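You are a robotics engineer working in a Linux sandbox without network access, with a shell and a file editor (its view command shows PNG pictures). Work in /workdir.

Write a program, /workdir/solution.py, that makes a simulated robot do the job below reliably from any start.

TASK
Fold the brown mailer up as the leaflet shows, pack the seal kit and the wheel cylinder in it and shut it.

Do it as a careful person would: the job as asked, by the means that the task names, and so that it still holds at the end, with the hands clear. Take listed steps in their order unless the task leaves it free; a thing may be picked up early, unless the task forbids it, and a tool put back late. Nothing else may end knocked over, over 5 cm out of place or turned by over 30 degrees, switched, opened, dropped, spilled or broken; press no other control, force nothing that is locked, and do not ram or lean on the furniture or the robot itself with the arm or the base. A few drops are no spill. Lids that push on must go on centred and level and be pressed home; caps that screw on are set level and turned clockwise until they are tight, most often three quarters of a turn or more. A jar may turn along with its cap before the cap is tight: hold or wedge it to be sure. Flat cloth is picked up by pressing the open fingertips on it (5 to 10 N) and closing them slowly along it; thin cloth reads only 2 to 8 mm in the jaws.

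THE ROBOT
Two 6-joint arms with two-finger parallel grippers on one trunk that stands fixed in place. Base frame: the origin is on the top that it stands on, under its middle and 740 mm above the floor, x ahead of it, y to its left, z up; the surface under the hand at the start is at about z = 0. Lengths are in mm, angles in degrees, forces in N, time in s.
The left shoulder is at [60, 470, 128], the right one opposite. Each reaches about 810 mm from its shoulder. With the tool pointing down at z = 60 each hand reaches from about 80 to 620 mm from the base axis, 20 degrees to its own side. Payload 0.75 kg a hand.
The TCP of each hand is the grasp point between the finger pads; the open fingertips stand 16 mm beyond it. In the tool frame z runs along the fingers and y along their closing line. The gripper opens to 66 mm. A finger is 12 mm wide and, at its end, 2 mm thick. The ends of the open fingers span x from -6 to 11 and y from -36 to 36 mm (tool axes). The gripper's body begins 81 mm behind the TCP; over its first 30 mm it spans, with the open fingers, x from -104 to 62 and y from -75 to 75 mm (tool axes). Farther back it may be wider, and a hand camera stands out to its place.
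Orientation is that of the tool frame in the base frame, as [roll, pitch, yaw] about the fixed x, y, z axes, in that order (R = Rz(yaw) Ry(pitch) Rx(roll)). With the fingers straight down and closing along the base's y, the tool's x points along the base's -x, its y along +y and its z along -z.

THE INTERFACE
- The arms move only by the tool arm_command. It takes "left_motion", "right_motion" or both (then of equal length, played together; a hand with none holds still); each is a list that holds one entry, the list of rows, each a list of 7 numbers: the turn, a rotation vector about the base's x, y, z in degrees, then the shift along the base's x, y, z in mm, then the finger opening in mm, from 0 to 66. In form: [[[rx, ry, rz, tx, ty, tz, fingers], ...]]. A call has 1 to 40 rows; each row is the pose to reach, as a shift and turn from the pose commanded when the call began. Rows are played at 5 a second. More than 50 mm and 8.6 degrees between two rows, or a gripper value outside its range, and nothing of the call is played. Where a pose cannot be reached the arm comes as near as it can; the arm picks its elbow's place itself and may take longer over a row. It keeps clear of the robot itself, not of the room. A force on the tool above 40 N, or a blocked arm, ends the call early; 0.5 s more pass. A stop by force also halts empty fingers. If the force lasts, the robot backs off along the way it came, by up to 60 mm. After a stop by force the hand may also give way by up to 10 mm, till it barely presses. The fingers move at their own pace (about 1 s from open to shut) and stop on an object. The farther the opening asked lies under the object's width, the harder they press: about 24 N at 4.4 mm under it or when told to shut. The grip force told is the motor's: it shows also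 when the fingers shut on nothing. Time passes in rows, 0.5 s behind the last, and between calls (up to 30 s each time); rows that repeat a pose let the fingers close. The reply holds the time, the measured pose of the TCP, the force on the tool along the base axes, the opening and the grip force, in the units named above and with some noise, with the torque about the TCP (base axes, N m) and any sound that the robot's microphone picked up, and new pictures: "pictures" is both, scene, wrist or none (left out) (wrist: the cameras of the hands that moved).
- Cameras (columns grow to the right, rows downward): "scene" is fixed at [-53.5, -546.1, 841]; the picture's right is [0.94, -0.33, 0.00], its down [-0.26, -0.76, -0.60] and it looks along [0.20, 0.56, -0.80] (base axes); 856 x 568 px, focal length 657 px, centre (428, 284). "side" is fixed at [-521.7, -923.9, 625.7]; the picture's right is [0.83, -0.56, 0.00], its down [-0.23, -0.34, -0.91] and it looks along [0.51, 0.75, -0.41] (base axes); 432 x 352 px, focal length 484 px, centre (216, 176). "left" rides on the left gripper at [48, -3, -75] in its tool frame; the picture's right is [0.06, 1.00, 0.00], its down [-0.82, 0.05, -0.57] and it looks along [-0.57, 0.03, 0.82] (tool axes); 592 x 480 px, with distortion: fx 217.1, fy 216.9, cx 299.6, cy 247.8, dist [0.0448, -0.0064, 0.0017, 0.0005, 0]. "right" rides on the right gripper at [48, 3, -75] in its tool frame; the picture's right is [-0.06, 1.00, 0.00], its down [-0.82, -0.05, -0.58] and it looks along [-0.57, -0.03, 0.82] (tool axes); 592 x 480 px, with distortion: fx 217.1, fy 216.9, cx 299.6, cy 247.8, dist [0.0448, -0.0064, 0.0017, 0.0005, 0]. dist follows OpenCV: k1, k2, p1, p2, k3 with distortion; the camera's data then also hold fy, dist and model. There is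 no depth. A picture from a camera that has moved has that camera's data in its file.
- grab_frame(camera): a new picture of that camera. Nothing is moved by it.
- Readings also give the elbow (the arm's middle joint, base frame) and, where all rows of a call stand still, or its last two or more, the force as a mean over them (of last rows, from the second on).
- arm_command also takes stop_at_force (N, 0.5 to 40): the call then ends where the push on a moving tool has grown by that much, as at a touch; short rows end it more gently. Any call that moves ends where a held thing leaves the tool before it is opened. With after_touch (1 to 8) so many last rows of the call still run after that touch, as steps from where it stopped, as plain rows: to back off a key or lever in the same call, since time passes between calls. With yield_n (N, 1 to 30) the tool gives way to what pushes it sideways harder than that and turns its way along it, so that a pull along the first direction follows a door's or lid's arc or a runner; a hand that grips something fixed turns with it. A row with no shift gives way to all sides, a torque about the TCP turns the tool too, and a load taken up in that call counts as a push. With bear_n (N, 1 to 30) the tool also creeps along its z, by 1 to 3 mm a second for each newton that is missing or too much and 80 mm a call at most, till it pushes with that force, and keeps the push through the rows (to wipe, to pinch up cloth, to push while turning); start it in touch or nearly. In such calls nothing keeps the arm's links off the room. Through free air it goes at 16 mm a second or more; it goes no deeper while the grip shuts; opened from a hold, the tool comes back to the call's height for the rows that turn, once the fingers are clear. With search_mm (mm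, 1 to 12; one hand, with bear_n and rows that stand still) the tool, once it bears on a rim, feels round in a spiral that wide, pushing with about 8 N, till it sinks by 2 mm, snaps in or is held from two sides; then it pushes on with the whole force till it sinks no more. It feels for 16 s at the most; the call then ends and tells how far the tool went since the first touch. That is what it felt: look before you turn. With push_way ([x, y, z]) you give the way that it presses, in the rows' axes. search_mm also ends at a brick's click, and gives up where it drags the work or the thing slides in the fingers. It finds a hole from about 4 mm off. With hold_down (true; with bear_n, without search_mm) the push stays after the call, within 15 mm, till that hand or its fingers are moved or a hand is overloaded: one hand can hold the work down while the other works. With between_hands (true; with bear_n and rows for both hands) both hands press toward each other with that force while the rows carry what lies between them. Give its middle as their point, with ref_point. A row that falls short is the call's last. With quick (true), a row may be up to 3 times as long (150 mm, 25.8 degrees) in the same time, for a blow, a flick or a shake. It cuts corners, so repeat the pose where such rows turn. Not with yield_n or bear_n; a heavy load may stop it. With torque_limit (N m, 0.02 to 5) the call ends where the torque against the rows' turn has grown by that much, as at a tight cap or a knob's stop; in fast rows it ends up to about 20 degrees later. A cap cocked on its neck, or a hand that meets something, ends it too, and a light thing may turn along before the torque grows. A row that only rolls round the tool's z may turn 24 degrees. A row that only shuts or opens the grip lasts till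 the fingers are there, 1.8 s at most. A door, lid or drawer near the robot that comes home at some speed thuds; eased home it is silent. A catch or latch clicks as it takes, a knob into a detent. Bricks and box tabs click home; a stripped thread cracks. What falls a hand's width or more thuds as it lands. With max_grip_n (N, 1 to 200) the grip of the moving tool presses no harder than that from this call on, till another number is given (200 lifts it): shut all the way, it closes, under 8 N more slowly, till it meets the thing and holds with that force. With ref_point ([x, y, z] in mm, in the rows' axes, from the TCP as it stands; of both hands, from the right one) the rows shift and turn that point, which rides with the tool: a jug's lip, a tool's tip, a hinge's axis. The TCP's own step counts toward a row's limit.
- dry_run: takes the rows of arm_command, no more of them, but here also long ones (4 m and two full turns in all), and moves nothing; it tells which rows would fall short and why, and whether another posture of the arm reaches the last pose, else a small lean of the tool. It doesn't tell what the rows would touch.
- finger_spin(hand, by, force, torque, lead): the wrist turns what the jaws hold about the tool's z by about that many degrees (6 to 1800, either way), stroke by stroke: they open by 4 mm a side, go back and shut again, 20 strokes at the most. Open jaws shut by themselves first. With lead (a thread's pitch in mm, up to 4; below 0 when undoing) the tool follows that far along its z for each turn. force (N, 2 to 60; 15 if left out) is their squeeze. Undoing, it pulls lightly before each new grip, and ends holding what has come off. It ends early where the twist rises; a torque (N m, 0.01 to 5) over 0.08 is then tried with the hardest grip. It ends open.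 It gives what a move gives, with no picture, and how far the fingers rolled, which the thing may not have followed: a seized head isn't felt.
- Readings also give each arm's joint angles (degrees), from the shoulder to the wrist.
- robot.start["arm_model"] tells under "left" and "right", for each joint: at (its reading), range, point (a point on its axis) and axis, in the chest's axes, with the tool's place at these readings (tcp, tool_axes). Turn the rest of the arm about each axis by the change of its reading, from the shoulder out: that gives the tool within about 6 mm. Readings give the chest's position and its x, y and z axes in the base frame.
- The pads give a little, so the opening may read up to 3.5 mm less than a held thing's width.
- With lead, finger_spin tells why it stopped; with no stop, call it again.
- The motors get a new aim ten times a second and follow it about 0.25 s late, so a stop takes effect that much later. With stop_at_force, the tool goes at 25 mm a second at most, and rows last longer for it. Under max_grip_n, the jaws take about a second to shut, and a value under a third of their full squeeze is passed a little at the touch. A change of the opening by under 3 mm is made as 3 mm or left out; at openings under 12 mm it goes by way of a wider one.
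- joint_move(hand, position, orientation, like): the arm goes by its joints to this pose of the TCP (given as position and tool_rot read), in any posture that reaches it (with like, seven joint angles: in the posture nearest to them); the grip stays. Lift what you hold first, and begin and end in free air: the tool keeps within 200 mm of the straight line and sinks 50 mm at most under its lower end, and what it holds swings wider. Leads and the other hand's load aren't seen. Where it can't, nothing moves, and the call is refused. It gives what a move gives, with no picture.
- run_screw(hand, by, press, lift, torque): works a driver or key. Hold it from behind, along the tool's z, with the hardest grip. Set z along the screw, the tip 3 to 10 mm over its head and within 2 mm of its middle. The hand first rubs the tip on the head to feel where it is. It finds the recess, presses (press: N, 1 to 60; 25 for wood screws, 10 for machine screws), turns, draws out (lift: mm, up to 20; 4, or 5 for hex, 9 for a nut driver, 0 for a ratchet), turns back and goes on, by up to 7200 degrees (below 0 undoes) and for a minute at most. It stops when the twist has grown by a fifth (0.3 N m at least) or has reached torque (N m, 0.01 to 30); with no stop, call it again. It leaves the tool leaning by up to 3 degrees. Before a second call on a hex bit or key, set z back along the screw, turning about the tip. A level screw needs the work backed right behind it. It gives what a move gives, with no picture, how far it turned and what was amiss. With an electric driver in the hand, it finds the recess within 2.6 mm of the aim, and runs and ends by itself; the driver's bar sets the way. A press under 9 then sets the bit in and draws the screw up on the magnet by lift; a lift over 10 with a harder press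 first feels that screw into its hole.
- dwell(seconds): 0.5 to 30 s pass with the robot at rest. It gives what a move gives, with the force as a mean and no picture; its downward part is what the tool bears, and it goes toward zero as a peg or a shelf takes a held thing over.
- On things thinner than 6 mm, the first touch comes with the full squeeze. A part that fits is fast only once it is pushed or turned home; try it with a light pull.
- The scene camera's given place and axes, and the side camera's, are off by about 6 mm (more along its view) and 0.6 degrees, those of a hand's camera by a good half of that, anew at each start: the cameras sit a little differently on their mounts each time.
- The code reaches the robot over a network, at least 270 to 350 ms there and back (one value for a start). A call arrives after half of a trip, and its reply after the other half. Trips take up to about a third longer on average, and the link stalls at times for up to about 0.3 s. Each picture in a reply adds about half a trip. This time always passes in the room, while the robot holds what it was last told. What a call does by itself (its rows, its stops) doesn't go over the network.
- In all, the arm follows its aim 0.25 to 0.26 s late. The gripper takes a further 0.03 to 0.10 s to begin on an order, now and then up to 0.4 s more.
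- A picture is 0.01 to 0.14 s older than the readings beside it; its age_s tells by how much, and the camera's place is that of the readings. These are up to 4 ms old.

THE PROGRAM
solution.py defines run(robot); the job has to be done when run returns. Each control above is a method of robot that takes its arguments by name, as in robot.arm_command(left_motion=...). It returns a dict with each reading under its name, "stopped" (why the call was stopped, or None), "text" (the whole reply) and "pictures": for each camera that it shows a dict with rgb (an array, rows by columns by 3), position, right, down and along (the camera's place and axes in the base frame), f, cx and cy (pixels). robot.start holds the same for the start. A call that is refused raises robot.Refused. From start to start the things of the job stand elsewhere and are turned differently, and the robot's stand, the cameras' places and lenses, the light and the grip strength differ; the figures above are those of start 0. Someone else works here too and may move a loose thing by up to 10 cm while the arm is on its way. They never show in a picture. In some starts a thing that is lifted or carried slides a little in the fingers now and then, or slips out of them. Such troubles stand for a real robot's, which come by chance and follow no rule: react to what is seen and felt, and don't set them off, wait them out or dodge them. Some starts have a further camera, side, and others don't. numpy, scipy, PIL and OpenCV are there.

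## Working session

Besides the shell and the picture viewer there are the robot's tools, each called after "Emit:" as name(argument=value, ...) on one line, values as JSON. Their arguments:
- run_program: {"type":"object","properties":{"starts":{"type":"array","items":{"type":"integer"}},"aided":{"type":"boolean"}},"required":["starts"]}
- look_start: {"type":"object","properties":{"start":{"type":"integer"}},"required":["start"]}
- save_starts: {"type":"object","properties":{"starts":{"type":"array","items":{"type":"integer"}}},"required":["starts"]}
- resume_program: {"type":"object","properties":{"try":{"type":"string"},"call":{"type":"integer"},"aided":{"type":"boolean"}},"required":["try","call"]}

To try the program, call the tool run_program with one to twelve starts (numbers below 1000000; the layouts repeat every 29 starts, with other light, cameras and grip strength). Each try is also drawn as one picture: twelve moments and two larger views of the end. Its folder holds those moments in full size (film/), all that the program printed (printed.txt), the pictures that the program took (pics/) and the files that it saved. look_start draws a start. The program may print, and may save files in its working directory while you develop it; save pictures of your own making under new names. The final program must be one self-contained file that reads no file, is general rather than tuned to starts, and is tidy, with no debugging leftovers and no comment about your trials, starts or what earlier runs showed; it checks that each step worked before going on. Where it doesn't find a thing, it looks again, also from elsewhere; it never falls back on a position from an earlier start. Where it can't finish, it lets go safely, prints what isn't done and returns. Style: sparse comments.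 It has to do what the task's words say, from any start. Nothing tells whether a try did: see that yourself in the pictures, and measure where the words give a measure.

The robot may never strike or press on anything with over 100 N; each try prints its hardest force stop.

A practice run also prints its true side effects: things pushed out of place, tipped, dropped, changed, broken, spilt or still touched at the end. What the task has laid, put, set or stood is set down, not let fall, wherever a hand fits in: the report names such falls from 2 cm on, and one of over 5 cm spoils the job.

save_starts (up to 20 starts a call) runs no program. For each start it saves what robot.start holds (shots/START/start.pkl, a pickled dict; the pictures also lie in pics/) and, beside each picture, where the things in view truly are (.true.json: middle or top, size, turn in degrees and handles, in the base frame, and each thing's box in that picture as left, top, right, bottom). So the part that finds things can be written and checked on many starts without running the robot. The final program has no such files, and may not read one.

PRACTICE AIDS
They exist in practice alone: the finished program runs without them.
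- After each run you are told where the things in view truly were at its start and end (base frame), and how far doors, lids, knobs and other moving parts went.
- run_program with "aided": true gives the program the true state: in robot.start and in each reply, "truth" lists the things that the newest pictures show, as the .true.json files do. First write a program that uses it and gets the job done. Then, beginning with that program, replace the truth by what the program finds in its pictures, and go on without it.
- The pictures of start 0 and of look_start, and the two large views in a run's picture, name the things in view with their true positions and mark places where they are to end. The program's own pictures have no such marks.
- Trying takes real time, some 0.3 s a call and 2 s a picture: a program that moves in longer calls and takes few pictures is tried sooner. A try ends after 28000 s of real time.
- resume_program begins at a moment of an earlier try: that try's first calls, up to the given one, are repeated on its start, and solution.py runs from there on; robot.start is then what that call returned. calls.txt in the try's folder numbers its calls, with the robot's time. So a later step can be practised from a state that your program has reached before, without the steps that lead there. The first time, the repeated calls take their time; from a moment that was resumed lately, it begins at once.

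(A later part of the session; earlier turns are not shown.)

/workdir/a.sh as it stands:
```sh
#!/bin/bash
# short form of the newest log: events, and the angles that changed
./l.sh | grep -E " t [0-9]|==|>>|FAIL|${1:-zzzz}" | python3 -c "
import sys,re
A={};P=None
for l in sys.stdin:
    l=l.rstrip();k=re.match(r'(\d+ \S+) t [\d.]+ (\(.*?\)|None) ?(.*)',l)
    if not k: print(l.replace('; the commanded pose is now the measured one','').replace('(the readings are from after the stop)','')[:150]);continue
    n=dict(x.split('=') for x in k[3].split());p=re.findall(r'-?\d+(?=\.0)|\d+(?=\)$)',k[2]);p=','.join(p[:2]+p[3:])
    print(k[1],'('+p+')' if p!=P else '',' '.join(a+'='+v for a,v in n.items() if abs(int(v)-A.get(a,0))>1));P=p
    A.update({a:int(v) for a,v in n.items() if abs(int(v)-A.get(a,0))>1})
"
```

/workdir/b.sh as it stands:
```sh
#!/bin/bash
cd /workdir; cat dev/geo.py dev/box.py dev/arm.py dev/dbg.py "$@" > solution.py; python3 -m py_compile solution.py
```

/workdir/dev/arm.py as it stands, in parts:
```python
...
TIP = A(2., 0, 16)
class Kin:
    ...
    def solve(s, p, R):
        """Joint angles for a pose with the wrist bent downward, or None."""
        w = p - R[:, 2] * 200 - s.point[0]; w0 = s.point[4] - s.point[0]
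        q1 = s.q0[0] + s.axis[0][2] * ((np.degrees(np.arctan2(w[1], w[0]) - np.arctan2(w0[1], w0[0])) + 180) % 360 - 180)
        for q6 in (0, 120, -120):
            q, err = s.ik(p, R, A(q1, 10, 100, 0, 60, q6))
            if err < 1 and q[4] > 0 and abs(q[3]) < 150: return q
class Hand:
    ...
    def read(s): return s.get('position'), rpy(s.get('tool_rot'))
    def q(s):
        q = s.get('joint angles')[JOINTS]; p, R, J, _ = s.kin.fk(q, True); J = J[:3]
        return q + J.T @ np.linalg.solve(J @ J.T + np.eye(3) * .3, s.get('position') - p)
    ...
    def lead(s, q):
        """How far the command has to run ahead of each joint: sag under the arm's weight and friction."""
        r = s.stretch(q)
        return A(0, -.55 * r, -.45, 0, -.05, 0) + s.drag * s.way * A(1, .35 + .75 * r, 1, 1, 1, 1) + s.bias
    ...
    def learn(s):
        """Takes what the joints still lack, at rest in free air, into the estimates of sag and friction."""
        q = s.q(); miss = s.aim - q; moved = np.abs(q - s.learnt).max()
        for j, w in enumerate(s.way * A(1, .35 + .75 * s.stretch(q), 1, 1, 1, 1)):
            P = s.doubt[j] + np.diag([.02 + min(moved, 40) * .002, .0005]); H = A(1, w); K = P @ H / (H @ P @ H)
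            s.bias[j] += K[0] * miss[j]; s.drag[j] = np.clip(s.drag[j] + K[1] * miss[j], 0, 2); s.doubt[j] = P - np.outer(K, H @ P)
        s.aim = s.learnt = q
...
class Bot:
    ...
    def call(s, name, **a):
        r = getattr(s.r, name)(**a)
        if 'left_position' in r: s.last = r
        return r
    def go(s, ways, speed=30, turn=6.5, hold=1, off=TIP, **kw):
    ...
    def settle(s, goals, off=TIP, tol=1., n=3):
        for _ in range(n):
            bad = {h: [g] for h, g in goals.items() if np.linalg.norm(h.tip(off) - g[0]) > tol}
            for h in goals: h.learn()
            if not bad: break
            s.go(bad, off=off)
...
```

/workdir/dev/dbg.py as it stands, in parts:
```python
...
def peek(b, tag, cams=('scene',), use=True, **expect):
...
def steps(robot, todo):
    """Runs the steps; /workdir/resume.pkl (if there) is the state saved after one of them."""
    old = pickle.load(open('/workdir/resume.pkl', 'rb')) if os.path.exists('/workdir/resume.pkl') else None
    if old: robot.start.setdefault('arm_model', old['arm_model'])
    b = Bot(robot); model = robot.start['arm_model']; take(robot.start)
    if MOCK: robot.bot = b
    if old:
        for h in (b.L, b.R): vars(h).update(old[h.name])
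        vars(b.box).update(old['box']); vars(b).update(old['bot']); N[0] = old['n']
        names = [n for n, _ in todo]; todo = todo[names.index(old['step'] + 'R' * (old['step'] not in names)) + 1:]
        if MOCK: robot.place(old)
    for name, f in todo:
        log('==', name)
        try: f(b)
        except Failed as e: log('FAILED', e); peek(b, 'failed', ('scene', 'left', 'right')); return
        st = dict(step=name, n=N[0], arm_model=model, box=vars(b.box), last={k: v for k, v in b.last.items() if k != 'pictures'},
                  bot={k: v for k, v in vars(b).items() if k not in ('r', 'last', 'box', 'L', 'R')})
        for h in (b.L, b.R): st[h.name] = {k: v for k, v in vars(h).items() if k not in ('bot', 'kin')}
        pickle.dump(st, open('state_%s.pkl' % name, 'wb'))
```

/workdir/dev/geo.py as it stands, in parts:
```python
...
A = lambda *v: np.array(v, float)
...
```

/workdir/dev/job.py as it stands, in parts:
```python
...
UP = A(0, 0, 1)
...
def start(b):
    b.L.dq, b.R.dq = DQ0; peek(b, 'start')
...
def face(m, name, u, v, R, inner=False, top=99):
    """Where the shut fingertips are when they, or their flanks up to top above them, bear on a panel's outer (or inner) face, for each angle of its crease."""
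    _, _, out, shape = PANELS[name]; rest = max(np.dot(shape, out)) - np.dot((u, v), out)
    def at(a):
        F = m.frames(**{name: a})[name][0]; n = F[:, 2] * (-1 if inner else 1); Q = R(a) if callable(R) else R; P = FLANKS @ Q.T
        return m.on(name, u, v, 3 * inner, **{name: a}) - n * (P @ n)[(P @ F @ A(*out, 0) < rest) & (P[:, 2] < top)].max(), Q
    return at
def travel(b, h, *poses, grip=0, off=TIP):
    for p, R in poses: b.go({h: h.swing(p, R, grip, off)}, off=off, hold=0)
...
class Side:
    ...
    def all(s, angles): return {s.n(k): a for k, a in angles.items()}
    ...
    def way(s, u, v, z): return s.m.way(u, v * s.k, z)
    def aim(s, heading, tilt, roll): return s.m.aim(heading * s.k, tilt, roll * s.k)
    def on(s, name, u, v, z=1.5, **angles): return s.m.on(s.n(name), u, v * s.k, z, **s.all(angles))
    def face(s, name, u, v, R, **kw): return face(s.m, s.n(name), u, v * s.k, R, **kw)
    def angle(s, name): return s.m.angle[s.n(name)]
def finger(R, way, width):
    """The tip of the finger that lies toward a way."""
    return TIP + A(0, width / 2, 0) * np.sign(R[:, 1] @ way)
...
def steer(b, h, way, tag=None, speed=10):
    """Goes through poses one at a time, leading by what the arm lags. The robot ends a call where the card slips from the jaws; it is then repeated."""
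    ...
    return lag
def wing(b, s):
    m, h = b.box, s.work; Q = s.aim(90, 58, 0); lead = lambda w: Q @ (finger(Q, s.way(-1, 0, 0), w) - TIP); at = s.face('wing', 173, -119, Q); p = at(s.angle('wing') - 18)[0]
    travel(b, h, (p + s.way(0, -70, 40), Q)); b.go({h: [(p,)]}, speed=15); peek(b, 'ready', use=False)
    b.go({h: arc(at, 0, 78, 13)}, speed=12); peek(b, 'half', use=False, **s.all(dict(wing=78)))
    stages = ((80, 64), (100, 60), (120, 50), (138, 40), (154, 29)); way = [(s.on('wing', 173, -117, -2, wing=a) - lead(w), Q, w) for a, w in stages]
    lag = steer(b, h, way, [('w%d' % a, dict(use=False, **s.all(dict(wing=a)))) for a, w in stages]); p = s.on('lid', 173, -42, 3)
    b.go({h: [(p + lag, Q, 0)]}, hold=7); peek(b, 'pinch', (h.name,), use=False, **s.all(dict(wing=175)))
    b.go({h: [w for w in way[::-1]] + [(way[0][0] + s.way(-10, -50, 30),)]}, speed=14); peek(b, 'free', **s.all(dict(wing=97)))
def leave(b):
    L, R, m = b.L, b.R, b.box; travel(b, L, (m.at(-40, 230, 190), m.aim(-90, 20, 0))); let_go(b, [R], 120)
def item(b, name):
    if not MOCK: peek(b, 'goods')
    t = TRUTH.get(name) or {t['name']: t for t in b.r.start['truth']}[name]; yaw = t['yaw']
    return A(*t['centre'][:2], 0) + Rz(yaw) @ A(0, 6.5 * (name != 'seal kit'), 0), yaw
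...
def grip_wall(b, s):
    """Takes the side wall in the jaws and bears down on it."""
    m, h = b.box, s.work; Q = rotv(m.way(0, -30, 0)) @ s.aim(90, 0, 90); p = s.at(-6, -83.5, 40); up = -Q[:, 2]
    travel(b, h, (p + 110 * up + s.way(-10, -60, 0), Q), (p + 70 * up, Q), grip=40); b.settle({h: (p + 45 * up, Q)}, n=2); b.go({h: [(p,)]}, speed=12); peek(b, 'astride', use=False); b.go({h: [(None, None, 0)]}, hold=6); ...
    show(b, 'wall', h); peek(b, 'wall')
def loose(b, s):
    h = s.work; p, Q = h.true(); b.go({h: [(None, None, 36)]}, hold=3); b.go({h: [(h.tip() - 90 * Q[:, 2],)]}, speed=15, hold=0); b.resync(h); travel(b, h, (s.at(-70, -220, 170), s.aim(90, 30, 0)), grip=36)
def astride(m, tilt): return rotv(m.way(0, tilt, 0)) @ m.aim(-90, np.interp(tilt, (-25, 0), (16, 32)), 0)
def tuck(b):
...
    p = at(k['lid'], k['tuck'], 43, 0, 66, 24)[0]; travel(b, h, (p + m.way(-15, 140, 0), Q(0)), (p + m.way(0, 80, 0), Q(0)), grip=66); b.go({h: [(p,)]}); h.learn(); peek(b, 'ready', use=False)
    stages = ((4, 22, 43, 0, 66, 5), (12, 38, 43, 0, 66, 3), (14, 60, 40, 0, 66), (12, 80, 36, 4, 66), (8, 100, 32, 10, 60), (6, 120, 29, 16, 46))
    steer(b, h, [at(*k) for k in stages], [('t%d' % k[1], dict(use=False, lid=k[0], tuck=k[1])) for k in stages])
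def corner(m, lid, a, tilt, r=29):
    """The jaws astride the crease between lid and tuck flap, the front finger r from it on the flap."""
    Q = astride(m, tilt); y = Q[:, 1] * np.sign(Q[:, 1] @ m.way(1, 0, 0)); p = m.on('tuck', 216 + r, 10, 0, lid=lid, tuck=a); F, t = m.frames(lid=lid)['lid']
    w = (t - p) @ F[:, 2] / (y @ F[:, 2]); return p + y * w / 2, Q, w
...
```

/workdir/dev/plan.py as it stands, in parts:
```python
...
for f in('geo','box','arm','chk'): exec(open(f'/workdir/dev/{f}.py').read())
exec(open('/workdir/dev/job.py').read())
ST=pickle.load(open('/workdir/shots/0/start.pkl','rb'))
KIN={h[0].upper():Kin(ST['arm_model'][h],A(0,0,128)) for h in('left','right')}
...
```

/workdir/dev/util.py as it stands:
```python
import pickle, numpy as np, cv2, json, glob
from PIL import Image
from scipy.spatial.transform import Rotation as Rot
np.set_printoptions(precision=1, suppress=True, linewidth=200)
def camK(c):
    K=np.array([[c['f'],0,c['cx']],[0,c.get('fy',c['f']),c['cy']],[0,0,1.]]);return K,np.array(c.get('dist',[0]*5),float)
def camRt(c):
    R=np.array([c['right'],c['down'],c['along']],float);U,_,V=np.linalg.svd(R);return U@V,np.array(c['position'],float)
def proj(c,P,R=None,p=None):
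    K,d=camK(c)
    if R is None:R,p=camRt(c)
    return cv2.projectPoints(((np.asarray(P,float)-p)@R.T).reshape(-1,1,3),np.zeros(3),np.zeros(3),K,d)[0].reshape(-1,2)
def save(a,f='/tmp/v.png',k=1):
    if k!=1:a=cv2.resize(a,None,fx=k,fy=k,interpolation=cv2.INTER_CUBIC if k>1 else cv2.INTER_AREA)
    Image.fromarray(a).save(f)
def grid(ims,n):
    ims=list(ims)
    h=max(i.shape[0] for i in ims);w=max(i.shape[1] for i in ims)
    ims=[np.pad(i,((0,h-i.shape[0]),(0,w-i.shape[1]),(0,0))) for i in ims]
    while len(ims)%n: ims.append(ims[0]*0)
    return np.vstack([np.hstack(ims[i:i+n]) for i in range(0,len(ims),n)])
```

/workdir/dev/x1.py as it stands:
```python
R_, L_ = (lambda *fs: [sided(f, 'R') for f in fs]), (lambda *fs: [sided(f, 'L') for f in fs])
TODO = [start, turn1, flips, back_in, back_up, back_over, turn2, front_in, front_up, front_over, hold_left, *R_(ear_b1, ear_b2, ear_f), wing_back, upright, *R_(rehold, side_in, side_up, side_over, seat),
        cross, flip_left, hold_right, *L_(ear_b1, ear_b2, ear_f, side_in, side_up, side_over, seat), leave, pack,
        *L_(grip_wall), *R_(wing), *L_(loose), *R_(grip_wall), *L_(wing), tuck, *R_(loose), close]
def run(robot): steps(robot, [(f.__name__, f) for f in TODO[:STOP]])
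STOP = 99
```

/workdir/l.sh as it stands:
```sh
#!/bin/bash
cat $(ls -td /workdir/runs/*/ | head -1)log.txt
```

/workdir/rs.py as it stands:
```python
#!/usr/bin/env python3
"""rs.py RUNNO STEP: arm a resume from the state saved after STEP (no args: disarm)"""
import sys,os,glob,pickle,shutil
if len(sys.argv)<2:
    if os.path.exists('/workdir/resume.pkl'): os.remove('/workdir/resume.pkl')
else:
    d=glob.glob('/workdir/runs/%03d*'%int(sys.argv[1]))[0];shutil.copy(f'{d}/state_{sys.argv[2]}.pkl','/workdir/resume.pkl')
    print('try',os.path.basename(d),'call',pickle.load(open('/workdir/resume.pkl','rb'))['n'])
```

View /tmp/v.png

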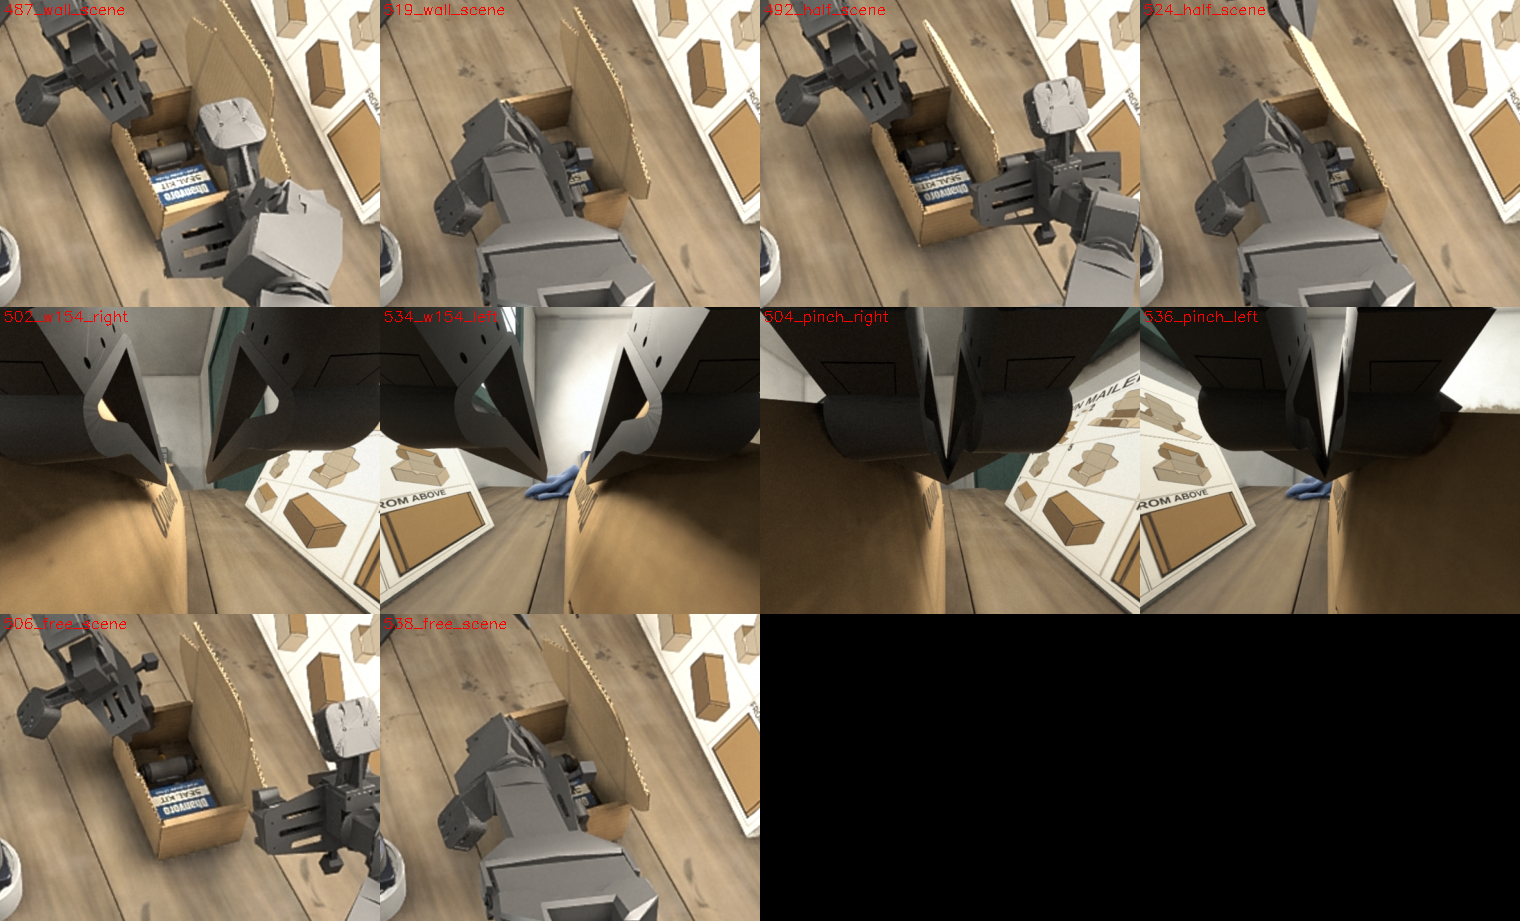

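```bash
cd /workdir
python3 - <<'E'
s=open('dev/job.py').read()
i,j=s.index("def wing(b, s):"),s.index("def leave(b):")
s=s[:i]+'''def wing(b, s):
    m, h = b.box, s.work; lid = m.angle['lid']; Q = lambda heading: s.aim(heading, 58, 0)
    def at(a, give, heading):
        m.angle['lid'] = lid + give; return s.face('wing', 162, -117, Q(heading))(a)
    p, R = at(s.angle('wing') - 16, 0, 90); travel(b, h, (p + s.way(0, -70, 40), R)); b.go({h: [(p,)]}, speed=15); h.learn(); peek(b, 'ready', use=False)
    stages = ((15, 7, 88), (30, 12, 76), (45, 15, 62), (60, 14, 55), (75, 12, 60), (90, 8, 80)); way = [at(*k) for k in stages]
    steer(b, h, way, [('w%d' % k[0], dict(use=False, **s.all(dict(wing=k[0], lid=lid + k[1])))) for k in stages]); m.angle['lid'] = lid = max(lid, 0); R = Q(103)
    at = lambda a, w: (s.on('wing', 168, -117, -2, wing=a) - R @ (finger(R, s.way(-1, 0, 0), w) - TIP), R, w)
    stages = ((90, 64), (104, 54), (120, 45), (138, 36), (154, 27)); way = [at(*k) for k in stages]
    lag = steer(b, h, [(s.on('wing', 168, -117, -2, wing=90) - Q(85) @ (finger(R, s.way(-1, 0, 0), 64) - TIP), Q(85), 64)] + way, [('w%d' % a, dict(use=False, **s.all(dict(wing=a, lid=lid)))) for a, w in ((90, 0),) + stages])
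    b.go({h: [(s.on('lid', 168, -42, 3) + lag, R, 0)]}, hold=7); peek(b, 'pinch', (h.name,), use=False, **s.all(dict(wing=175)))
    b.go({h: way[::-1] + [(way[0][0] + s.way(0, -50, 30),)]}, speed=14); peek(b, 'free', **s.all(dict(wing=97)))
'''+s[j:]
i,j=s.index("def tuck(b):"),s.index("def corner(")
s=s[:i]+'''def tuck_down(b):
    """Folds the tuck flap by pressing down on its edge with the flat of a finger, which leaves the lid standing."""
    m, h = b.box, b.L; Q = m.aim(-22, 63, ROLL); k = m.angle; under = TIP + A(0, 2 + .44 * 22, 0) * -np.sign(Q[2, 1]) - A(0, 0, 22)
    at = lambda lid, a: (m.on('tuck', 274, 10, 0, lid=lid, tuck=a) - Q @ (under - TIP), Q); p = at(k['lid'], k['tuck'])[0]
    travel(b, h, (p + m.way(-70, 110, 10), Q), (p + m.way(-40, 20, 18), Q)); b.go({h: [(p + 14 * UP,)]}); b.settle({h: (p + 10 * UP, Q)}, n=1); peek(b, 'ready', use=False)
    stages = ((k['lid'], k['tuck']), (k['lid'], 28), (0, 45), (0, 62), (0, 80)); way = [at(*k) for k in stages]
    more = ((0, 98), (0, 115), (0, 135)); way += [(m.on('tuck', 252, 0, -2, lid=lid, tuck=a), Q) for lid, a in more]
    steer(b, h, way, [('d%d' % k[1], dict(use=False, lid=k[0], tuck=k[1])) for k in stages + more])
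    b.go({h: way[:2:-1] + [(way[3][0] + m.way(-30, 60, 25),)]}, speed=14); peek(b, 'free', lid=0, tuck=72)
ROLL = 90
def tuck(b):
    m, h = b.box, b.L; Q = lambda t: astride(m, t); lead = lambda t, w: Q(t) @ (finger(Q(t), m.way(-1, 0, 0), w) - TIP)
    at = lambda lid, a, r, t, w, off=1.5: (m.on('tuck', 216 + r, 10, -off, lid=lid, tuck=a) - lead(t, w), Q(t), w); k = m.angle
    p = at(k['lid'], k['tuck'], 36, 0, 66, 18)[0]; travel(b, h, (p + m.way(-15, 140, 10), Q(0)), (p + m.way(0, 80, 10), Q(0)), grip=66); b.go({h: [(p,)]}); h.learn(); peek(b, 'ready', use=False)
    stages = ((k['lid'] + 4, 82, 36, 4, 66), (6, 100, 32, 10, 60), (6, 120, 29, 16, 46))
    steer(b, h, [at(*k) for k in stages], [('t%d' % k[1], dict(use=False, lid=k[0], tuck=k[1])) for k in stages])
'''+s[j:]
open('dev/job.py','w').write(s)
s=open('dev/x1.py').read()
s=s.replace("*L_(wing), tuck,","*L_(wing), tuck_down, tuck,")
open('dev/x1.py','w').write(s)
E
./b.sh dev/job.py dev/x1.py; ./rs.py 73 grip_wallL;  OWN=1 Q=1 ./mock.py 0 draw 90 15 d45 d115 w45 w120 2>&1 | sed 's/[lr]box:-5(finger.outer.)//' | cut -c1-230 | grep -vE "^[cp][0-9]"
```

```text
try 073_start0 call 487
ready [-37.  50. -80.] [  79.   42. -105.] 
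w15 [-37.  50. -80.] [  86.   37. -109.]  rbox:-0(finger/wingR)
w30 [-37.  50. -80.] [ 105.   22. -116.] rwp:12(/)  rbox:-0(finger/wingR)
w45 [-37.  50. -80.] [ 174.    9. -171.] rwp:-1(/)  rbox:-1(finger/wingR)
FAIL ValueError('unreachable right [288.  -43.4 108.7] [  63.5    3.4  128.2  175.     9.1 -175. ]') [('<lambda>', 549, 'g = lambda b: f(b, Side(b, end)); g.__name__ = f.__name__ + end; return g'), ('wing', 565, "steer(b, h, way, 
right [  30.  -11.  105.   29.    9. -171.] [ 61.  18. 128. 174.  53. -50.] maxstep [ 5.  3.  4. 36.  8. 31.]
```

```bash
cd /workdir; sed -i 's/Q = lambda heading: s.aim(heading, 58, 0)/Q = lambda heading: s.aim(heading, np.interp(heading, (60, 103), (36, 56)), 0)/; s/s.face(.wing., 162, -117, Q(heading))/s.face("wing", 160, -115, Q(heading))/' dev/job.py; ./b.sh dev/job.py dev/x1.py;  OWN=1 Q=1 ./mock.py 0 draw 90 15 d45 d115 w45 w120 2>&1 | sed 's/[lr]box:-5(finger.outer.)//' | cut -c1-230 | grep -vE "^[cp][0-9]"
```

```text
ready [-37.  50. -80.] [ 62.  41. -87.] 
w15 [-37.  50. -80.] [ 64.  35. -86.]  rbox:0(finger/wingR)
w30 [-37.  50. -80.] [ 43.  24. -54.] 
w45 [-37.  50. -80.] [ 4. 26. -1.] 
w60 [-37.  50. -80.] [-11.  28.  21.] 
w75 [-37.  50. -80.] [-5. 28. 12.]  rbox:0(finger/wingR)
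w90 [-37.  50. -80.] [ 47.  23. -57.] rwp:11(/) 
w90 [-37.  50. -80.] [ 55.  31. -72.] 
w90 [-37.  50. -80.] [ 70.  49. -99.] 
w104 [-37.  50. -80.] [ 70.  48. -98.] 
w120 [-37.  50. -80.] [ 70.  47. -97.] 
w138 [-37.  50. -80.] [ 69.  47. -96.] 
w154 [-37.  50. -80.] [ 69.  48. -95.] 
pinch [-37.  50. -80.] [ 68.  48. -95.]  rbox:-6(finger/wingR)
free [-37.  50. -80.] [ 67.  54. -98.] 
astride [ 31.  68. -67.] [-34.  60. -81.] rbox:3(cam/wingR)
wall [ 31.  68. -67.] [-34.  60. -81.] 
ready [  67.   51. -106.] [-34.  60. -81.] 
w15 [  68.   47. -105.] [-34.  60. -81.] lbox:0(finger/wingL) 
w30 [ 58.  33. -82.] [-34.  60. -81.] 
w45 [ 25.  25. -33.] [-34.  60. -81.] 
w60 [ 7. 23. -6.] [-34.  60. -81.] 
w75 [ 14.  24. -16.] [-34.  60. -81.] lbox:0(finger/wingL) 
w90 [ 64.  30. -86.] [-34.  60. -81.] 
w90 [ 65.  40. -94.] [-34.  60. -81.] 
w90 [  72.   60. -116.] [-34.  60. -81.] 
w104 [  72.   58. -115.] [-34.  60. -81.] 
w120 [  73.   57. -114.] [-34.  60. -81.] 
w138 [  73.   56. -113.] [-34.  60. -81.] 
w154 [  73.   56. -113.] [-34.  60. -81.] 
pinch [  72.   57. -113.] [-34.  60. -81.] lbox:-6(finger/wingL) 
free [  66.   68. -114.] [-34.  60. -81.] 
FAIL ValueError('unreachable left [291.   83.7 240.9]') [('tuck_down', 607, 'travel(b, h, (p + m.way(-70, 110, 10), Q), (p + m.way(-40, 20, 18), Q)); b.go({h: [(p + 14'), ('travel', 415, 'for p, R in poses: b.go({h: h.swing(p, R, 
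left [  11.  -39.   94.  -67.   23. -174.] [ 82.  10. 136.  73.  84.  -6.] maxstep [ 5.  7.  4. 15.  5. 20.]
right [ 32. -11.  83. -34.  21. -99.] [ 86.  28. 119.  70.  79.  21.] maxstep [ 5.  6.  5. 15.  5. 19.]
```

```bash
cd /workdir; cat > /tmp/o.py <<'E'
exec(open('/workdir/dev/plan.py').read())
for bx in (265,235):
  m.p,m.yaw=A(bx,63,0),0.
  for h in 'LR':
    for hd in ((-60,-40,-20,0,20) if h=='L' else (-10,10,30,50)):
      for t in (52,64):
        out=[]
        for roll in (90,-90):
          qs=[KIN[h].solve(p-m.aim(hd,t,roll)@TIP,m.aim(hd,t,roll)) for p in (m.at(75,10,228),m.at(25,0,140))]
          out.append(' '.join('None' if q is None else str(q[2:].round().astype(int)) for q in qs))
        print(bx,h,hd,t,' | '.join(out))
E
python3 /tmp/o.py | head -18
```

```text
265 L -60 52 [110  16  25  71] [125  -3   6  93] | [ 110   14   25 -108] [125  -9   6 -80]
265 L -60 64 [120  61   9  25] None | [ 120   59    9 -152] None
265 L -40 52 [109 -35  31 135] [122 -67  26 175] | [109 -36  32 -44] [121 -67  27  -5]
265 L -40 64 [119 -74  22 174] [ 129 -106   31 -145] | [118 -74  23  -6] [ 129 -105   32   35]
265 L -20 52 [102 -51  51 164] [ 113  -63   49 -172] | [101 -51  52 -16] [112 -63  49   8]
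265 L -20 64 [ 110  -73   49 -175] [ 119  -83   53 -152] | [109 -73  49   5] [118 -83  53  28]
265 L 0 52 None [ 100  -57   68 -164] | [ 88 -53  72  -2] [ 99 -57  69  16]
265 L 0 64 [  96  -68   72 -169] [ 103  -70   73 -152] | [ 95 -67  72  10] [102 -70  73  27]
265 L 20 52 [  72  -52   91 -174] [  83  -51   87 -158] | [ 70 -52  92   6] [ 82 -51  87  22]
265 L 20 64 [  77  -63   92 -167] [  85  -61   91 -152] | [ 75 -63  93  13] [ 83 -61  91  28]
265 R -10 52 None [ 41 -52  93   3] | None None
265 R -10 64 None [ 45 -63  93   8] | None [  47  -63   92 -171]
265 R 10 52 [ 47 -49  76 -19] [ 69 -54  68   1] | [ 49 -49  76 162] None
265 R 10 64 [ 59 -64  71  -6] [ 75 -69  69  13] | [ 61 -64  70 175] [  77  -69   68 -166]
265 R 30 52 [ 68 -43  53 -30] [ 87 -56  46  -8] | [ 69 -43  53 150] [ 88 -57  46 172]
265 R 30 64 [ 80 -65  46  -9] [ 94 -80  46  15] | [ 81 -65  45 171] [  95  -81   46 -164]
265 R 50 52 [ 79 -25  35 -58] [ 97 -50  24 -28] | [ 79 -24  35 121] [ 97 -50  24 152]
265 R 50 64 [ 90 -56  21 -27] [ 105 -100   23   23] | [ 91 -55  20 152] [ 106 -101   22 -157]
```

```bash
cd /workdir; sed -i 's/^ROLL = 90/ROLL = -90/' dev/job.py; ./b.sh dev/job.py dev/x1.py;  OWN=1 Q=1 ./mock.py 0 draw 90 15 d45 d115 w45 w120 2>&1 | sed 's/[lr]box:-5(finger.outer.)//' | cut -c1-230 | grep -vE "^[cpw][0-9]" | tail -22
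```

```text
ready [  67.   51. -106.] [-34.  60. -81.] 
pinch [  72.   57. -113.] [-34.  60. -81.] lbox:-6(finger/wingL) 
free [  66.   68. -114.] [-34.  60. -81.] 
ready [-67.  49.   2.] [-34.  60. -81.] hh:3(block/body) 
d15 [-69.  49.   4.] [-34.  60. -81.] hh:-0(block/body) lbox:-0(finger/tuck) 
d28 [-69.  50.   6.] [-34.  60. -81.] hh:-8(block/body) lbox:-0(finger/tuck) 
d45 [-71.  52.  10.] [-34.  60. -81.] hh:-17(block/body) lbox:-1(finger/tuck) 
d62 [-72.  53.  13.] [-34.  60. -81.] hh:-19(block/body) lbox:-0(finger/tuck) 
d80 [-74.  53.  18.] [-34.  60. -81.] hh:-22(block/body) lbox:-0(finger/tuck) 
d98 [-76.  52.  21.] [-34.  60. -81.] hh:-24(block/body) 
d115 [-78.  52.  23.] [-34.  60. -81.] hh:-25(block/body) 
d135 [-80.  51.  26.] [-34.  60. -81.] hh:-25(block/body) 
free [-69.  57.  10.] [-34.  60. -81.] hh:-26(block/body) 
ready [ 27.  61. -51.] [-34.  60. -81.] hh:19(block/body) 
t82 [ 31.  59. -53.] [-34.  60. -81.] 
t100 [ 36.  62. -54.] [-34.  60. -81.] 
t120 [ 40.  66. -55.] [-34.  60. -81.] 
end [ 35.  53. -46.] [ 21.  52. -39.] 
end [ 35.  53. -46.] [ 21.  52. -39.] 
mock ok
left [  11.  -39.   91.  -80.   23. -116.] [ 83.  14. 136.  73.  84.  26.] maxstep [ 5.  7.  5. 15.  6. 20.]
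right [ 32. -20.  83. -34.  21. -99.] [ 86.  28. 123.  70.  79.  21.] maxstep [ 5.  6.  5. 15.  5. 19.]
```

```bash
cd /workdir; sed -i 's/rotv(m.way(0, -30, 0)) @ s.aim(90, 0, 90); p = s.at(-6, -83.5, 40)/rotv(m.way(0, -33, 0)) @ s.aim(90, 0, 90); p = s.at(-8, -83.5, 44)/' dev/job.py; sed -i 's/tuck_down, tuck, \*R_(loose), close/*R_(loose), tuck_down, tuck, close/' dev/x1.py; sed -i 's/travel(b, h, (s.at(-70, -220, 170), s.aim(90, 30, 0)), grip=36)/travel(b, h, (s.at(-50, -270, 150), s.aim(90, 30, 0)), grip=36)/' dev/job.py; ./b.sh dev/job.py dev/x1.py;  OWN=1 ./mock.py 0 2>&1 | sed 's/[lr]box:-5(finger.outer.)//' | cut -c1-230 | grep -E "hh|way|fix|room|FAIL|cam|rail|block|ok"
```

```text
astride rfix:19(block/pole)
ready rfix:20(block/pole)
mock ok
```

Emit:
resume_program(try="073_start0", call=487, aided=true)

```text
start 0: the program ran to its end; ended at 1020 s after 144 calls; force stops 0; side effects: none; picture: runs/074_start0/film.png
truly, at the start (base frame, mm): brown mailer middle [159.0, 145.0, 2.0], turned -79.0 degrees; seal kit middle [77.0, -302.0, 20.0], turned 164.0 degrees; brown mailer inside top [163.0, 146.0, 3.0], turned -79.0 degrees; wheel cylinder middle [104.0, -210.0, 25.0], turned 164.0 degrees; brown mailer right lid wing middle [341.0, 77.0, 2.0], turned to 0.0 degrees (shut 90.0, open 0.0); brown mailer right back ear middle [260.0, 55.0, 2.0], turned to 0.0 degrees (shut 90.0, open 0.0); brown mailer lid middle [322.0, 176.0, 2.0], turned to -0.0 degrees (shut 90.0, open 0.0); brown mailer tuck flap middle [399.0, 191.0, 2.0], turned to -0.0 degrees (shut 90.0, open 0.0); brown mailer back wall middle [241.0, 161.0, 2.0], turned to -0.0 degrees (shut 90.0, open 0.0); blue shorts middle [345.0, -374.0, 33.0],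 its own corners (two of the hem, then the upper outer ends) [[337.0, -426.0, 1.0], [454.0, -421.0, 1.0], [468.0, -313.0, 3.0], [319.0, -286.0, 3.0]], the middle of its top edge [424.0, -358.0, 1.0], 18% lying open; box leaflet middle [577.0, 127.0, 133.0], turned -96.0 degrees; brown mailer right outer wall middle [182.0, 26.0, 2.0], turned to -0.0 degrees (shut 90.0, open 0.0); brown mailer right wall top middle [188.0, -9.0, 2.0], turned to -0.0 degrees (shut 90.0, open 0.0); brown mailer right inner wall middle [195.0, -43.0, 2.0], turned to -0.0 degrees (shut 90.0, open 0.0); brown mailer left lid wing middle [303.0, 275.0, 2.0], turned to 0.0 degrees (shut 90.0, open 0.0); brown mailer left back ear middle [220.0, 266.0, 2.0], turned to 0.0 degrees (shut 90.0, open 0.0)
truly, at the end (base frame, mm): seal kit middle [259.0, 40.0, 11.0], turned 176.0 degrees; wheel cylinder middle [263.0, 99.0, 16.0], turned 175.0 degrees; brown mailer lid middle [260.0, 62.0, 64.0], turned to 91.4 degrees (shut 90.0, open 0.0); brown mailer left wall top middle [266.0, 147.0, 67.0], turned to 82.9 degrees (shut 90.0, open 0.0); brown mailer front wall middle [208.0, 66.0, 34.0], turned to 89.2 degrees (shut 90.0, open 0.0); brown mailer tuck flap middle [211.0, 66.0, 33.0], turned to 88.3 degrees (shut 90.0, open 0.0); brown mailer left lid wing middle [267.0, 137.0, 41.0], turned to 95.0 degrees (shut 90.0, open 0.0); brown mailer right wall top middle [253.0, -23.0, 67.0], turned to 82.5 degrees (shut 90.0, open 0.0); brown mailer left inner wall middle [265.0, 144.0, 36.0], turned to 96.4 degrees (shut 90.0, open 0.0); brown mailer left outer wall middle [266.0, 151.0, 34.0], turned to 89.6 degrees (shut 90.0, open 0.0); brown mailer right lid wing middle [256.0, -12.0, 41.0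], turned to 95.3 degrees (shut 90.0, open 0.0); brown mailer back wall middle [310.0, 59.0, 34.0], turned to 91.2 degrees (shut 90.0, open 0.0); brown mailer right inner wall middle [254.0, -19.0, 36.0], turned to 96.9 degrees (shut 90.0, open 0.0); brown mailer right outer wall middle [253.0, -26.0, 34.0], turned to 89.6 degrees (shut 90.0, open 0.0); goods board middle [90.0, -259.0, 6.0], turned 164.0 degrees; blue shorts middle [345.0, -374.0, 33.0], its own corners (two of the hem, then the upper outer ends) [[337.0, -426.0, 1.0], [454.0, -421.0, 1.0], [468.0, -313.0, 3.0], [319.0, -286.0, 3.0]], the middle of its top edge [424.0, -358.0, 1.0], 18% lying open
truly, parts that move: brown mailer right lid wing turns from 90 (shut) to 0 (open) degrees: 0 at the start, -2.4 to 172 on the way, 95.3 at the end; brown mailer right back ear turns from 90 (shut) to 0 (open) degrees: 0 at the start, 0 to 89.8 on the way, 89.5 at the end; brown mailer lid turns from 90 (shut) to 0 (open) degrees: -0 at the start, -10.9 to 91.5 on the way, 91.4 at the end; brown mailer tuck flap turns from 90 (shut) to 0 (open) degrees: -0 at the start, -0 to 146.2 on the way, 88.3 at the end; brown mailer back wall turns from 90 (shut) to 0 (open) degrees: -0 at the start, -0 to 91.2 on the way, 91.2 at the end; brown mailer right outer wall turns from 90 (shut) to 0 (open) degrees: -0 at the start, -0 to 90.3 on the way, 89.6 at the end; brown mailer right wall top turns from 90 (shut) to 0 (open) degrees: -0 at the start, -0 to 82.6 on the way, 82.5 at the end; brown mailer right inner wall turns from 90 (shut) to 0 (open) degrees: -0 at the start, -0 to 98.3 on the way, 96.9 at the end
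```

```bash
cd /workdir; ./a.sh "grip|down r|wall l|wall r|kit|cyl|shut"
```

```text
== wingR
490 ready (268,63,0,0) front=89 back=90 lid=-8 tuck=15 bearL=90 outerL=90 topL=83 innerL=98 bearR=90 wingR=-2 topR=82
492 w15  fearL=90 wingR=11 outerR=90
494 w30  wingR=24 innerR=97
496 w45 (268,62,0,0) wingR=35
498 w60 (268,62,-1,0) wingR=50
500 w75  wingR=74
502 w90  wingR=86
504 w90  lid=-10 wingR=92
506 w90  
508 w104 (268,62,0,0) wingR=105
510 w120  lid=-8 wingR=118
512 w138  lid=-6 wingR=135
514 w154  lid=-4 wingR=149
516 pinch  wingR=172
518 free  lid=-6 wingR=96
== looseL
== grip_wallR
528 astride (267,62,0,0) innerL=96 fearR=90
530 wall r tip [ -6.8 -82.1  42.5] err [ 1.2  1.4 -1.5] F [-3.  2. 17.] w 8.6
531 wall (268,64,0,0) 
== wingL
534 ready  
536 w15  wingL=7
538 w30  wingL=17
540 w45  wingL=27
542 w60  wingL=41
544 w75  wingL=66
546 w90  lid=5 wingL=82
548 w90  lid=-3 wingL=88
550 w90 (269,64,0,0) 
552 w104  wingL=102
554 w120  wingL=116
556 w138  lid=-5 wingL=133
558 w154  wingL=147
560 pinch (269,65,0,0) lid=-2 wingL=172
562 free (270,65,0,0) lid=-4 wingL=95
== looseR
== tuck_down
571 ready (263,63,-4,0) 
573 d14  
575 d28  tuck=17
577 d45 (264,63,-4,0) lid=3 tuck=38
579 d62  tuck=69
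581 d80  tuck=80
583 d98  tuck=96
585 d115  tuck=133
587 d135  lid=-5 tuck=146
589 free  tuck=80
== tuck
593 ready  
595 t82  tuck=84
597 t100  lid=2 tuck=106
599 t120  tuck=122
== close
601 c6 (264,63,-3,0) tuck=128
603 c18 (262,64,-3,0) lid=10 tuck=132
605 c30 (261,62,-4,0) lid=21
607 c42  lid=33
609 c52  lid=49 tuck=134
611 c60  lid=57
613 c67 (262,63,-4,0) lid=67
615 p67 (263,63,-4,0) lid=63 tuck=107
617 p68 (260,63,-4,0) lid=60
619 p75 (259,63,-4,0) lid=72 tuck=104
621 p82  lid=80 tuck=98
623 p88  lid=87 tuck=93
625 p92  lid=92 tuck=88
627 p95 (259,62,-4,0) 
627 shut l tip [-53.3   9.   74. ] err [ 1.9 -1.7  9.3] F [-0.  2. 15.] w 64.5
629 end  
631 end  
```

```bash
cd /workdir
cp dev/job.py dev/old/job_074.py; cp dev/x1.py dev/old/x1_074.py; ./v.py w=380 n=4 571_ 589_ 593_ 607_ 617_ 631_; grep -n "heard" runs/074*/log.txt
```

```text
Traceback (most recent call last):
  File "/workdir/./v.py", line 28, in <module>
    save(grid(ims,min(n,len(ims))))
         ~~~~^^^^^^^^^^^^^^^^^^^^^
  File "/workdir/dev/util.py", line 18, in grid
    h=max(i.shape[0] for i in ims);w=max(i.shape[1] for i in ims)
ValueError: max() iterable argument is empty
```

View /tmp/v.png

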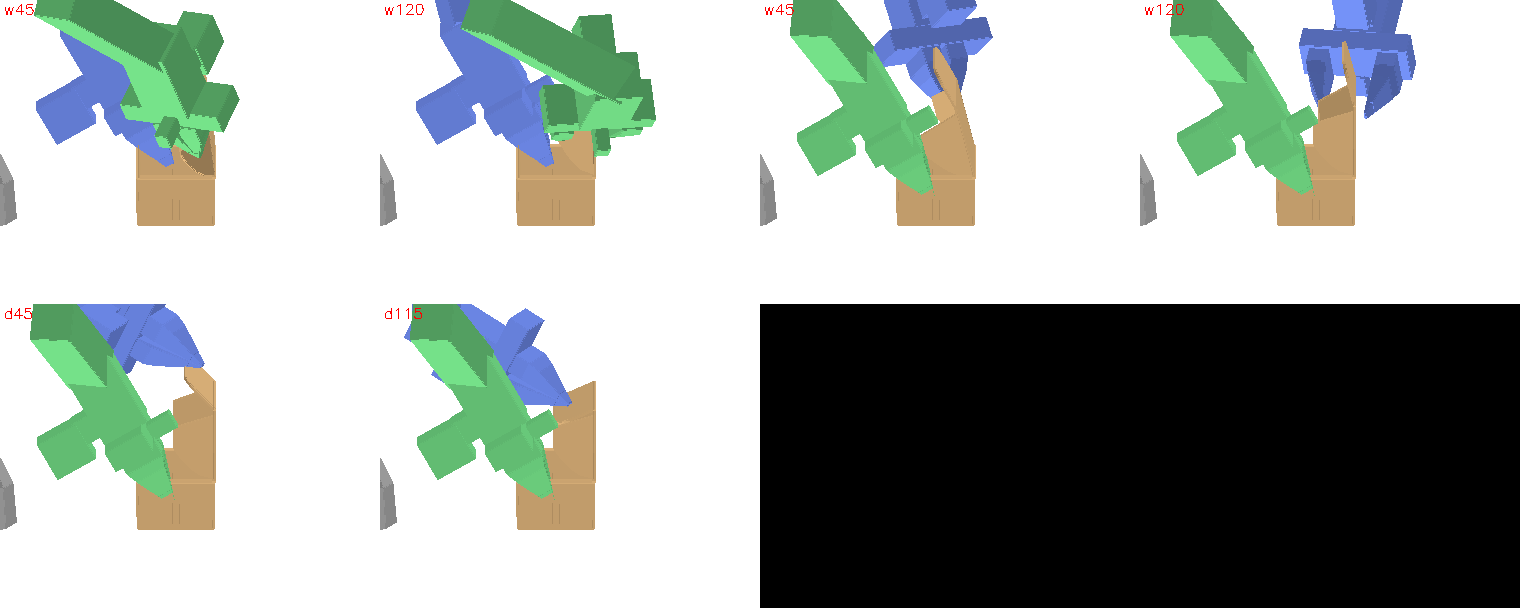

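```bash
cd /workdir; ./v.py w=380 n=4 71_ready 89_free 07_c42 31_end
```

```text
(no output)
```

View /tmp/v.png

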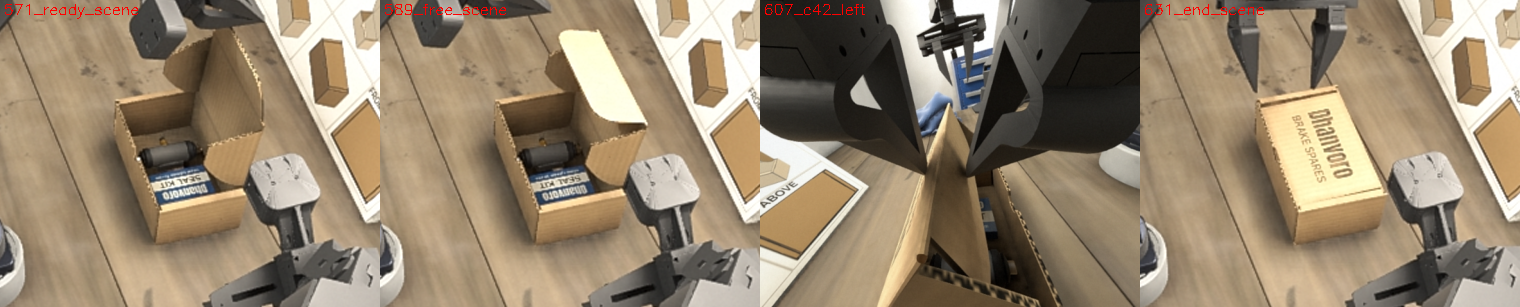

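```bash
cd /workdir; ls dev/old dev/o | head -80; cat dev/util.py; python3 - <<'E'
import sys;sys.path.insert(0,'/workdir/dev')
from util import *
ims=[]
for k in range(1,29,2)[:15]:
    st=pickle.load(open(f'/workdir/shots/{k}/start.pkl','rb'));c=st['pictures']['scene']
    im=cv2.resize(c['rgb'],(400,265),interpolation=cv2.INTER_AREA);cv2.putText(im,str(k),(3,14),0,.5,(255,0,0));ims.append(im)
    print(k,c['rgb'].shape,np.round(c['position']),round(c['f']),list(st['pictures']),st['pictures']['left']['rgb'].shape,round(st['pictures']['left']['f']),np.round(st['arm_model']['left']['point'][0]),np.round(st['left_position']),np.round(st['right_position']))
save(grid(ims,4))
E
```

```text
dev/o:
o14.py
o15.py
o16.py

dev/old:
arm.py
cal1.py
cal2.py
cal3.py
dbg.py
e1.py
e2.py
e3.py
e4.py
e5.py
e6.py
e7.py
e8.py
e9.py
id1.py
id2.py
job_074.py
job_v1.py
mock.py
x1_074.py
import pickle, numpy as np, cv2, json, glob
from PIL import Image
from scipy.spatial.transform import Rotation as Rot
np.set_printoptions(precision=1, suppress=True, linewidth=200)
def camK(c):
    K=np.array([[c['f'],0,c['cx']],[0,c.get('fy',c['f']),c['cy']],[0,0,1.]]);return K,np.array(c.get('dist',[0]*5),float)
def camRt(c):
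    R=np.array([c['right'],c['down'],c['along']],float);U,_,V=np.linalg.svd(R);return U@V,np.array(c['position'],float)
def proj(c,P,R=None,p=None):
    K,d=camK(c)
    if R is None:R,p=camRt(c)
    return cv2.projectPoints(((np.asarray(P,float)-p)@R.T).reshape(-1,1,3),np.zeros(3),np.zeros(3),K,d)[0].reshape(-1,2)
def save(a,f='/tmp/v.png',k=1):
    if k!=1:a=cv2.resize(a,None,fx=k,fy=k,interpolation=cv2.INTER_CUBIC if k>1 else cv2.INTER_AREA)
    Image.fromarray(a).save(f)
def grid(ims,n):
    ims=list(ims)
    h=max(i.shape[0] for i in ims);w=max(i.shape[1] for i in ims)
    ims=[np.pad(i,((0,h-i.shape[0]),(0,w-i.shape[1]),(0,0))) for i in ims]
    while len(ims)%n: ims.append(ims[0]*0)
    return np.vstack([np.hstack(ims[i:i+n]) for i in range(0,len(ims),n)])
1 (568, 856, 3) [-258. -519.  712.] 695 ['scene', 'right', 'left', 'side'] (480, 592, 3) 217 [ 60. 470. -48.] [365. 286. 276.] [290.  -7. 205.]
3 (568, 856, 3) [-364. -386.  771.] 744 ['scene', 'right', 'left', 'side'] (480, 592, 3) 217 [ 60. 470. -48.] [284. 212. 289.] [352. -40. 206.]
5 (568, 856, 3) [-213.  544.  767.] 599 ['scene', 'right', 'left', 'side'] (480, 592, 3) 217 [ 60. 470. -48.] [331. 126. 207.] [279. -80. 255.]
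7 (568, 856, 3) [-312. -807. 1024.] 780 ['scene', 'right', 'left', 'side'] (480, 592, 3) 217 [ 60. 470. -48.] [348. 286. 250.] [288. -31. 236.]
9 (568, 856, 3) [-529. -785.  963.] 780 ['scene', 'right', 'left', 'side'] (480, 592, 3) 217 [ 60. 470. -48.] [306. 359. 314.] [ 396. -470.  205.]
11 (568, 856, 3) [-832. -567.  875.] 780 ['scene', 'right', 'left', 'side'] (480, 592, 3) 217 [ 60. 470. -48.] [400. 386. 274.] [ 396. -470.  205.]
13 (568, 856, 3) [-463. -711.  953.] 780 ['scene', 'right', 'left', 'side'] (480, 592, 3) 217 [ 60. 470. -48.] [342.  92. 207.] [ 319. -154.  208.]
15 (568, 856, 3) [-133. -351.  843.] 757 ['scene', 'right', 'left', 'side'] (480, 592, 3) 217 [ 60. 470. -48.] [372. 191. 208.] [342. -93. 239.]
17 (568, 856, 3) [-164. -404.  880.] 592 ['scene', 'right', 'left', 'side'] (480, 592, 3) 217 [ 60. 470. -48.] [316. 160. 234.] [ 331. -126.  228.]
19 (568, 856, 3) [-237.  561.  838.] 590 ['scene', 'right', 'left', 'side'] (480, 592, 3) 217 [ 60. 470. -48.] [298. 192. 288.] [354. -23. 208.]
21 (568, 856, 3) [-104. -477.  783.] 636 ['scene', 'right', 'left', 'side'] (480, 592, 3) 217 [ 60. 470. -48.] [282. 216. 313.] [350. -50. 206.]
23 (568, 856, 3) [-290. -796. 1543.] 780 ['scene', 'right', 'left', 'side'] (480, 592, 3) 217 [ 60. 470. -48.] [331. 128. 233.] [ 327. -136.  230.]
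25 (568, 856, 3) [-442.  438.  752.] 618 ['scene', 'right', 'left', 'side'] (480, 592, 3) 217 [ 60. 470. -48.] [376. 185. 207.] [ 339. -105.  229.]
27 (568, 856, 3) [-254.  407.  938.] 637 ['scene', 'right', 'left', 'side'] (480, 592, 3) 217 [ 60. 470. -48.] [415. 397. 249.] [288. -35. 206.]
```

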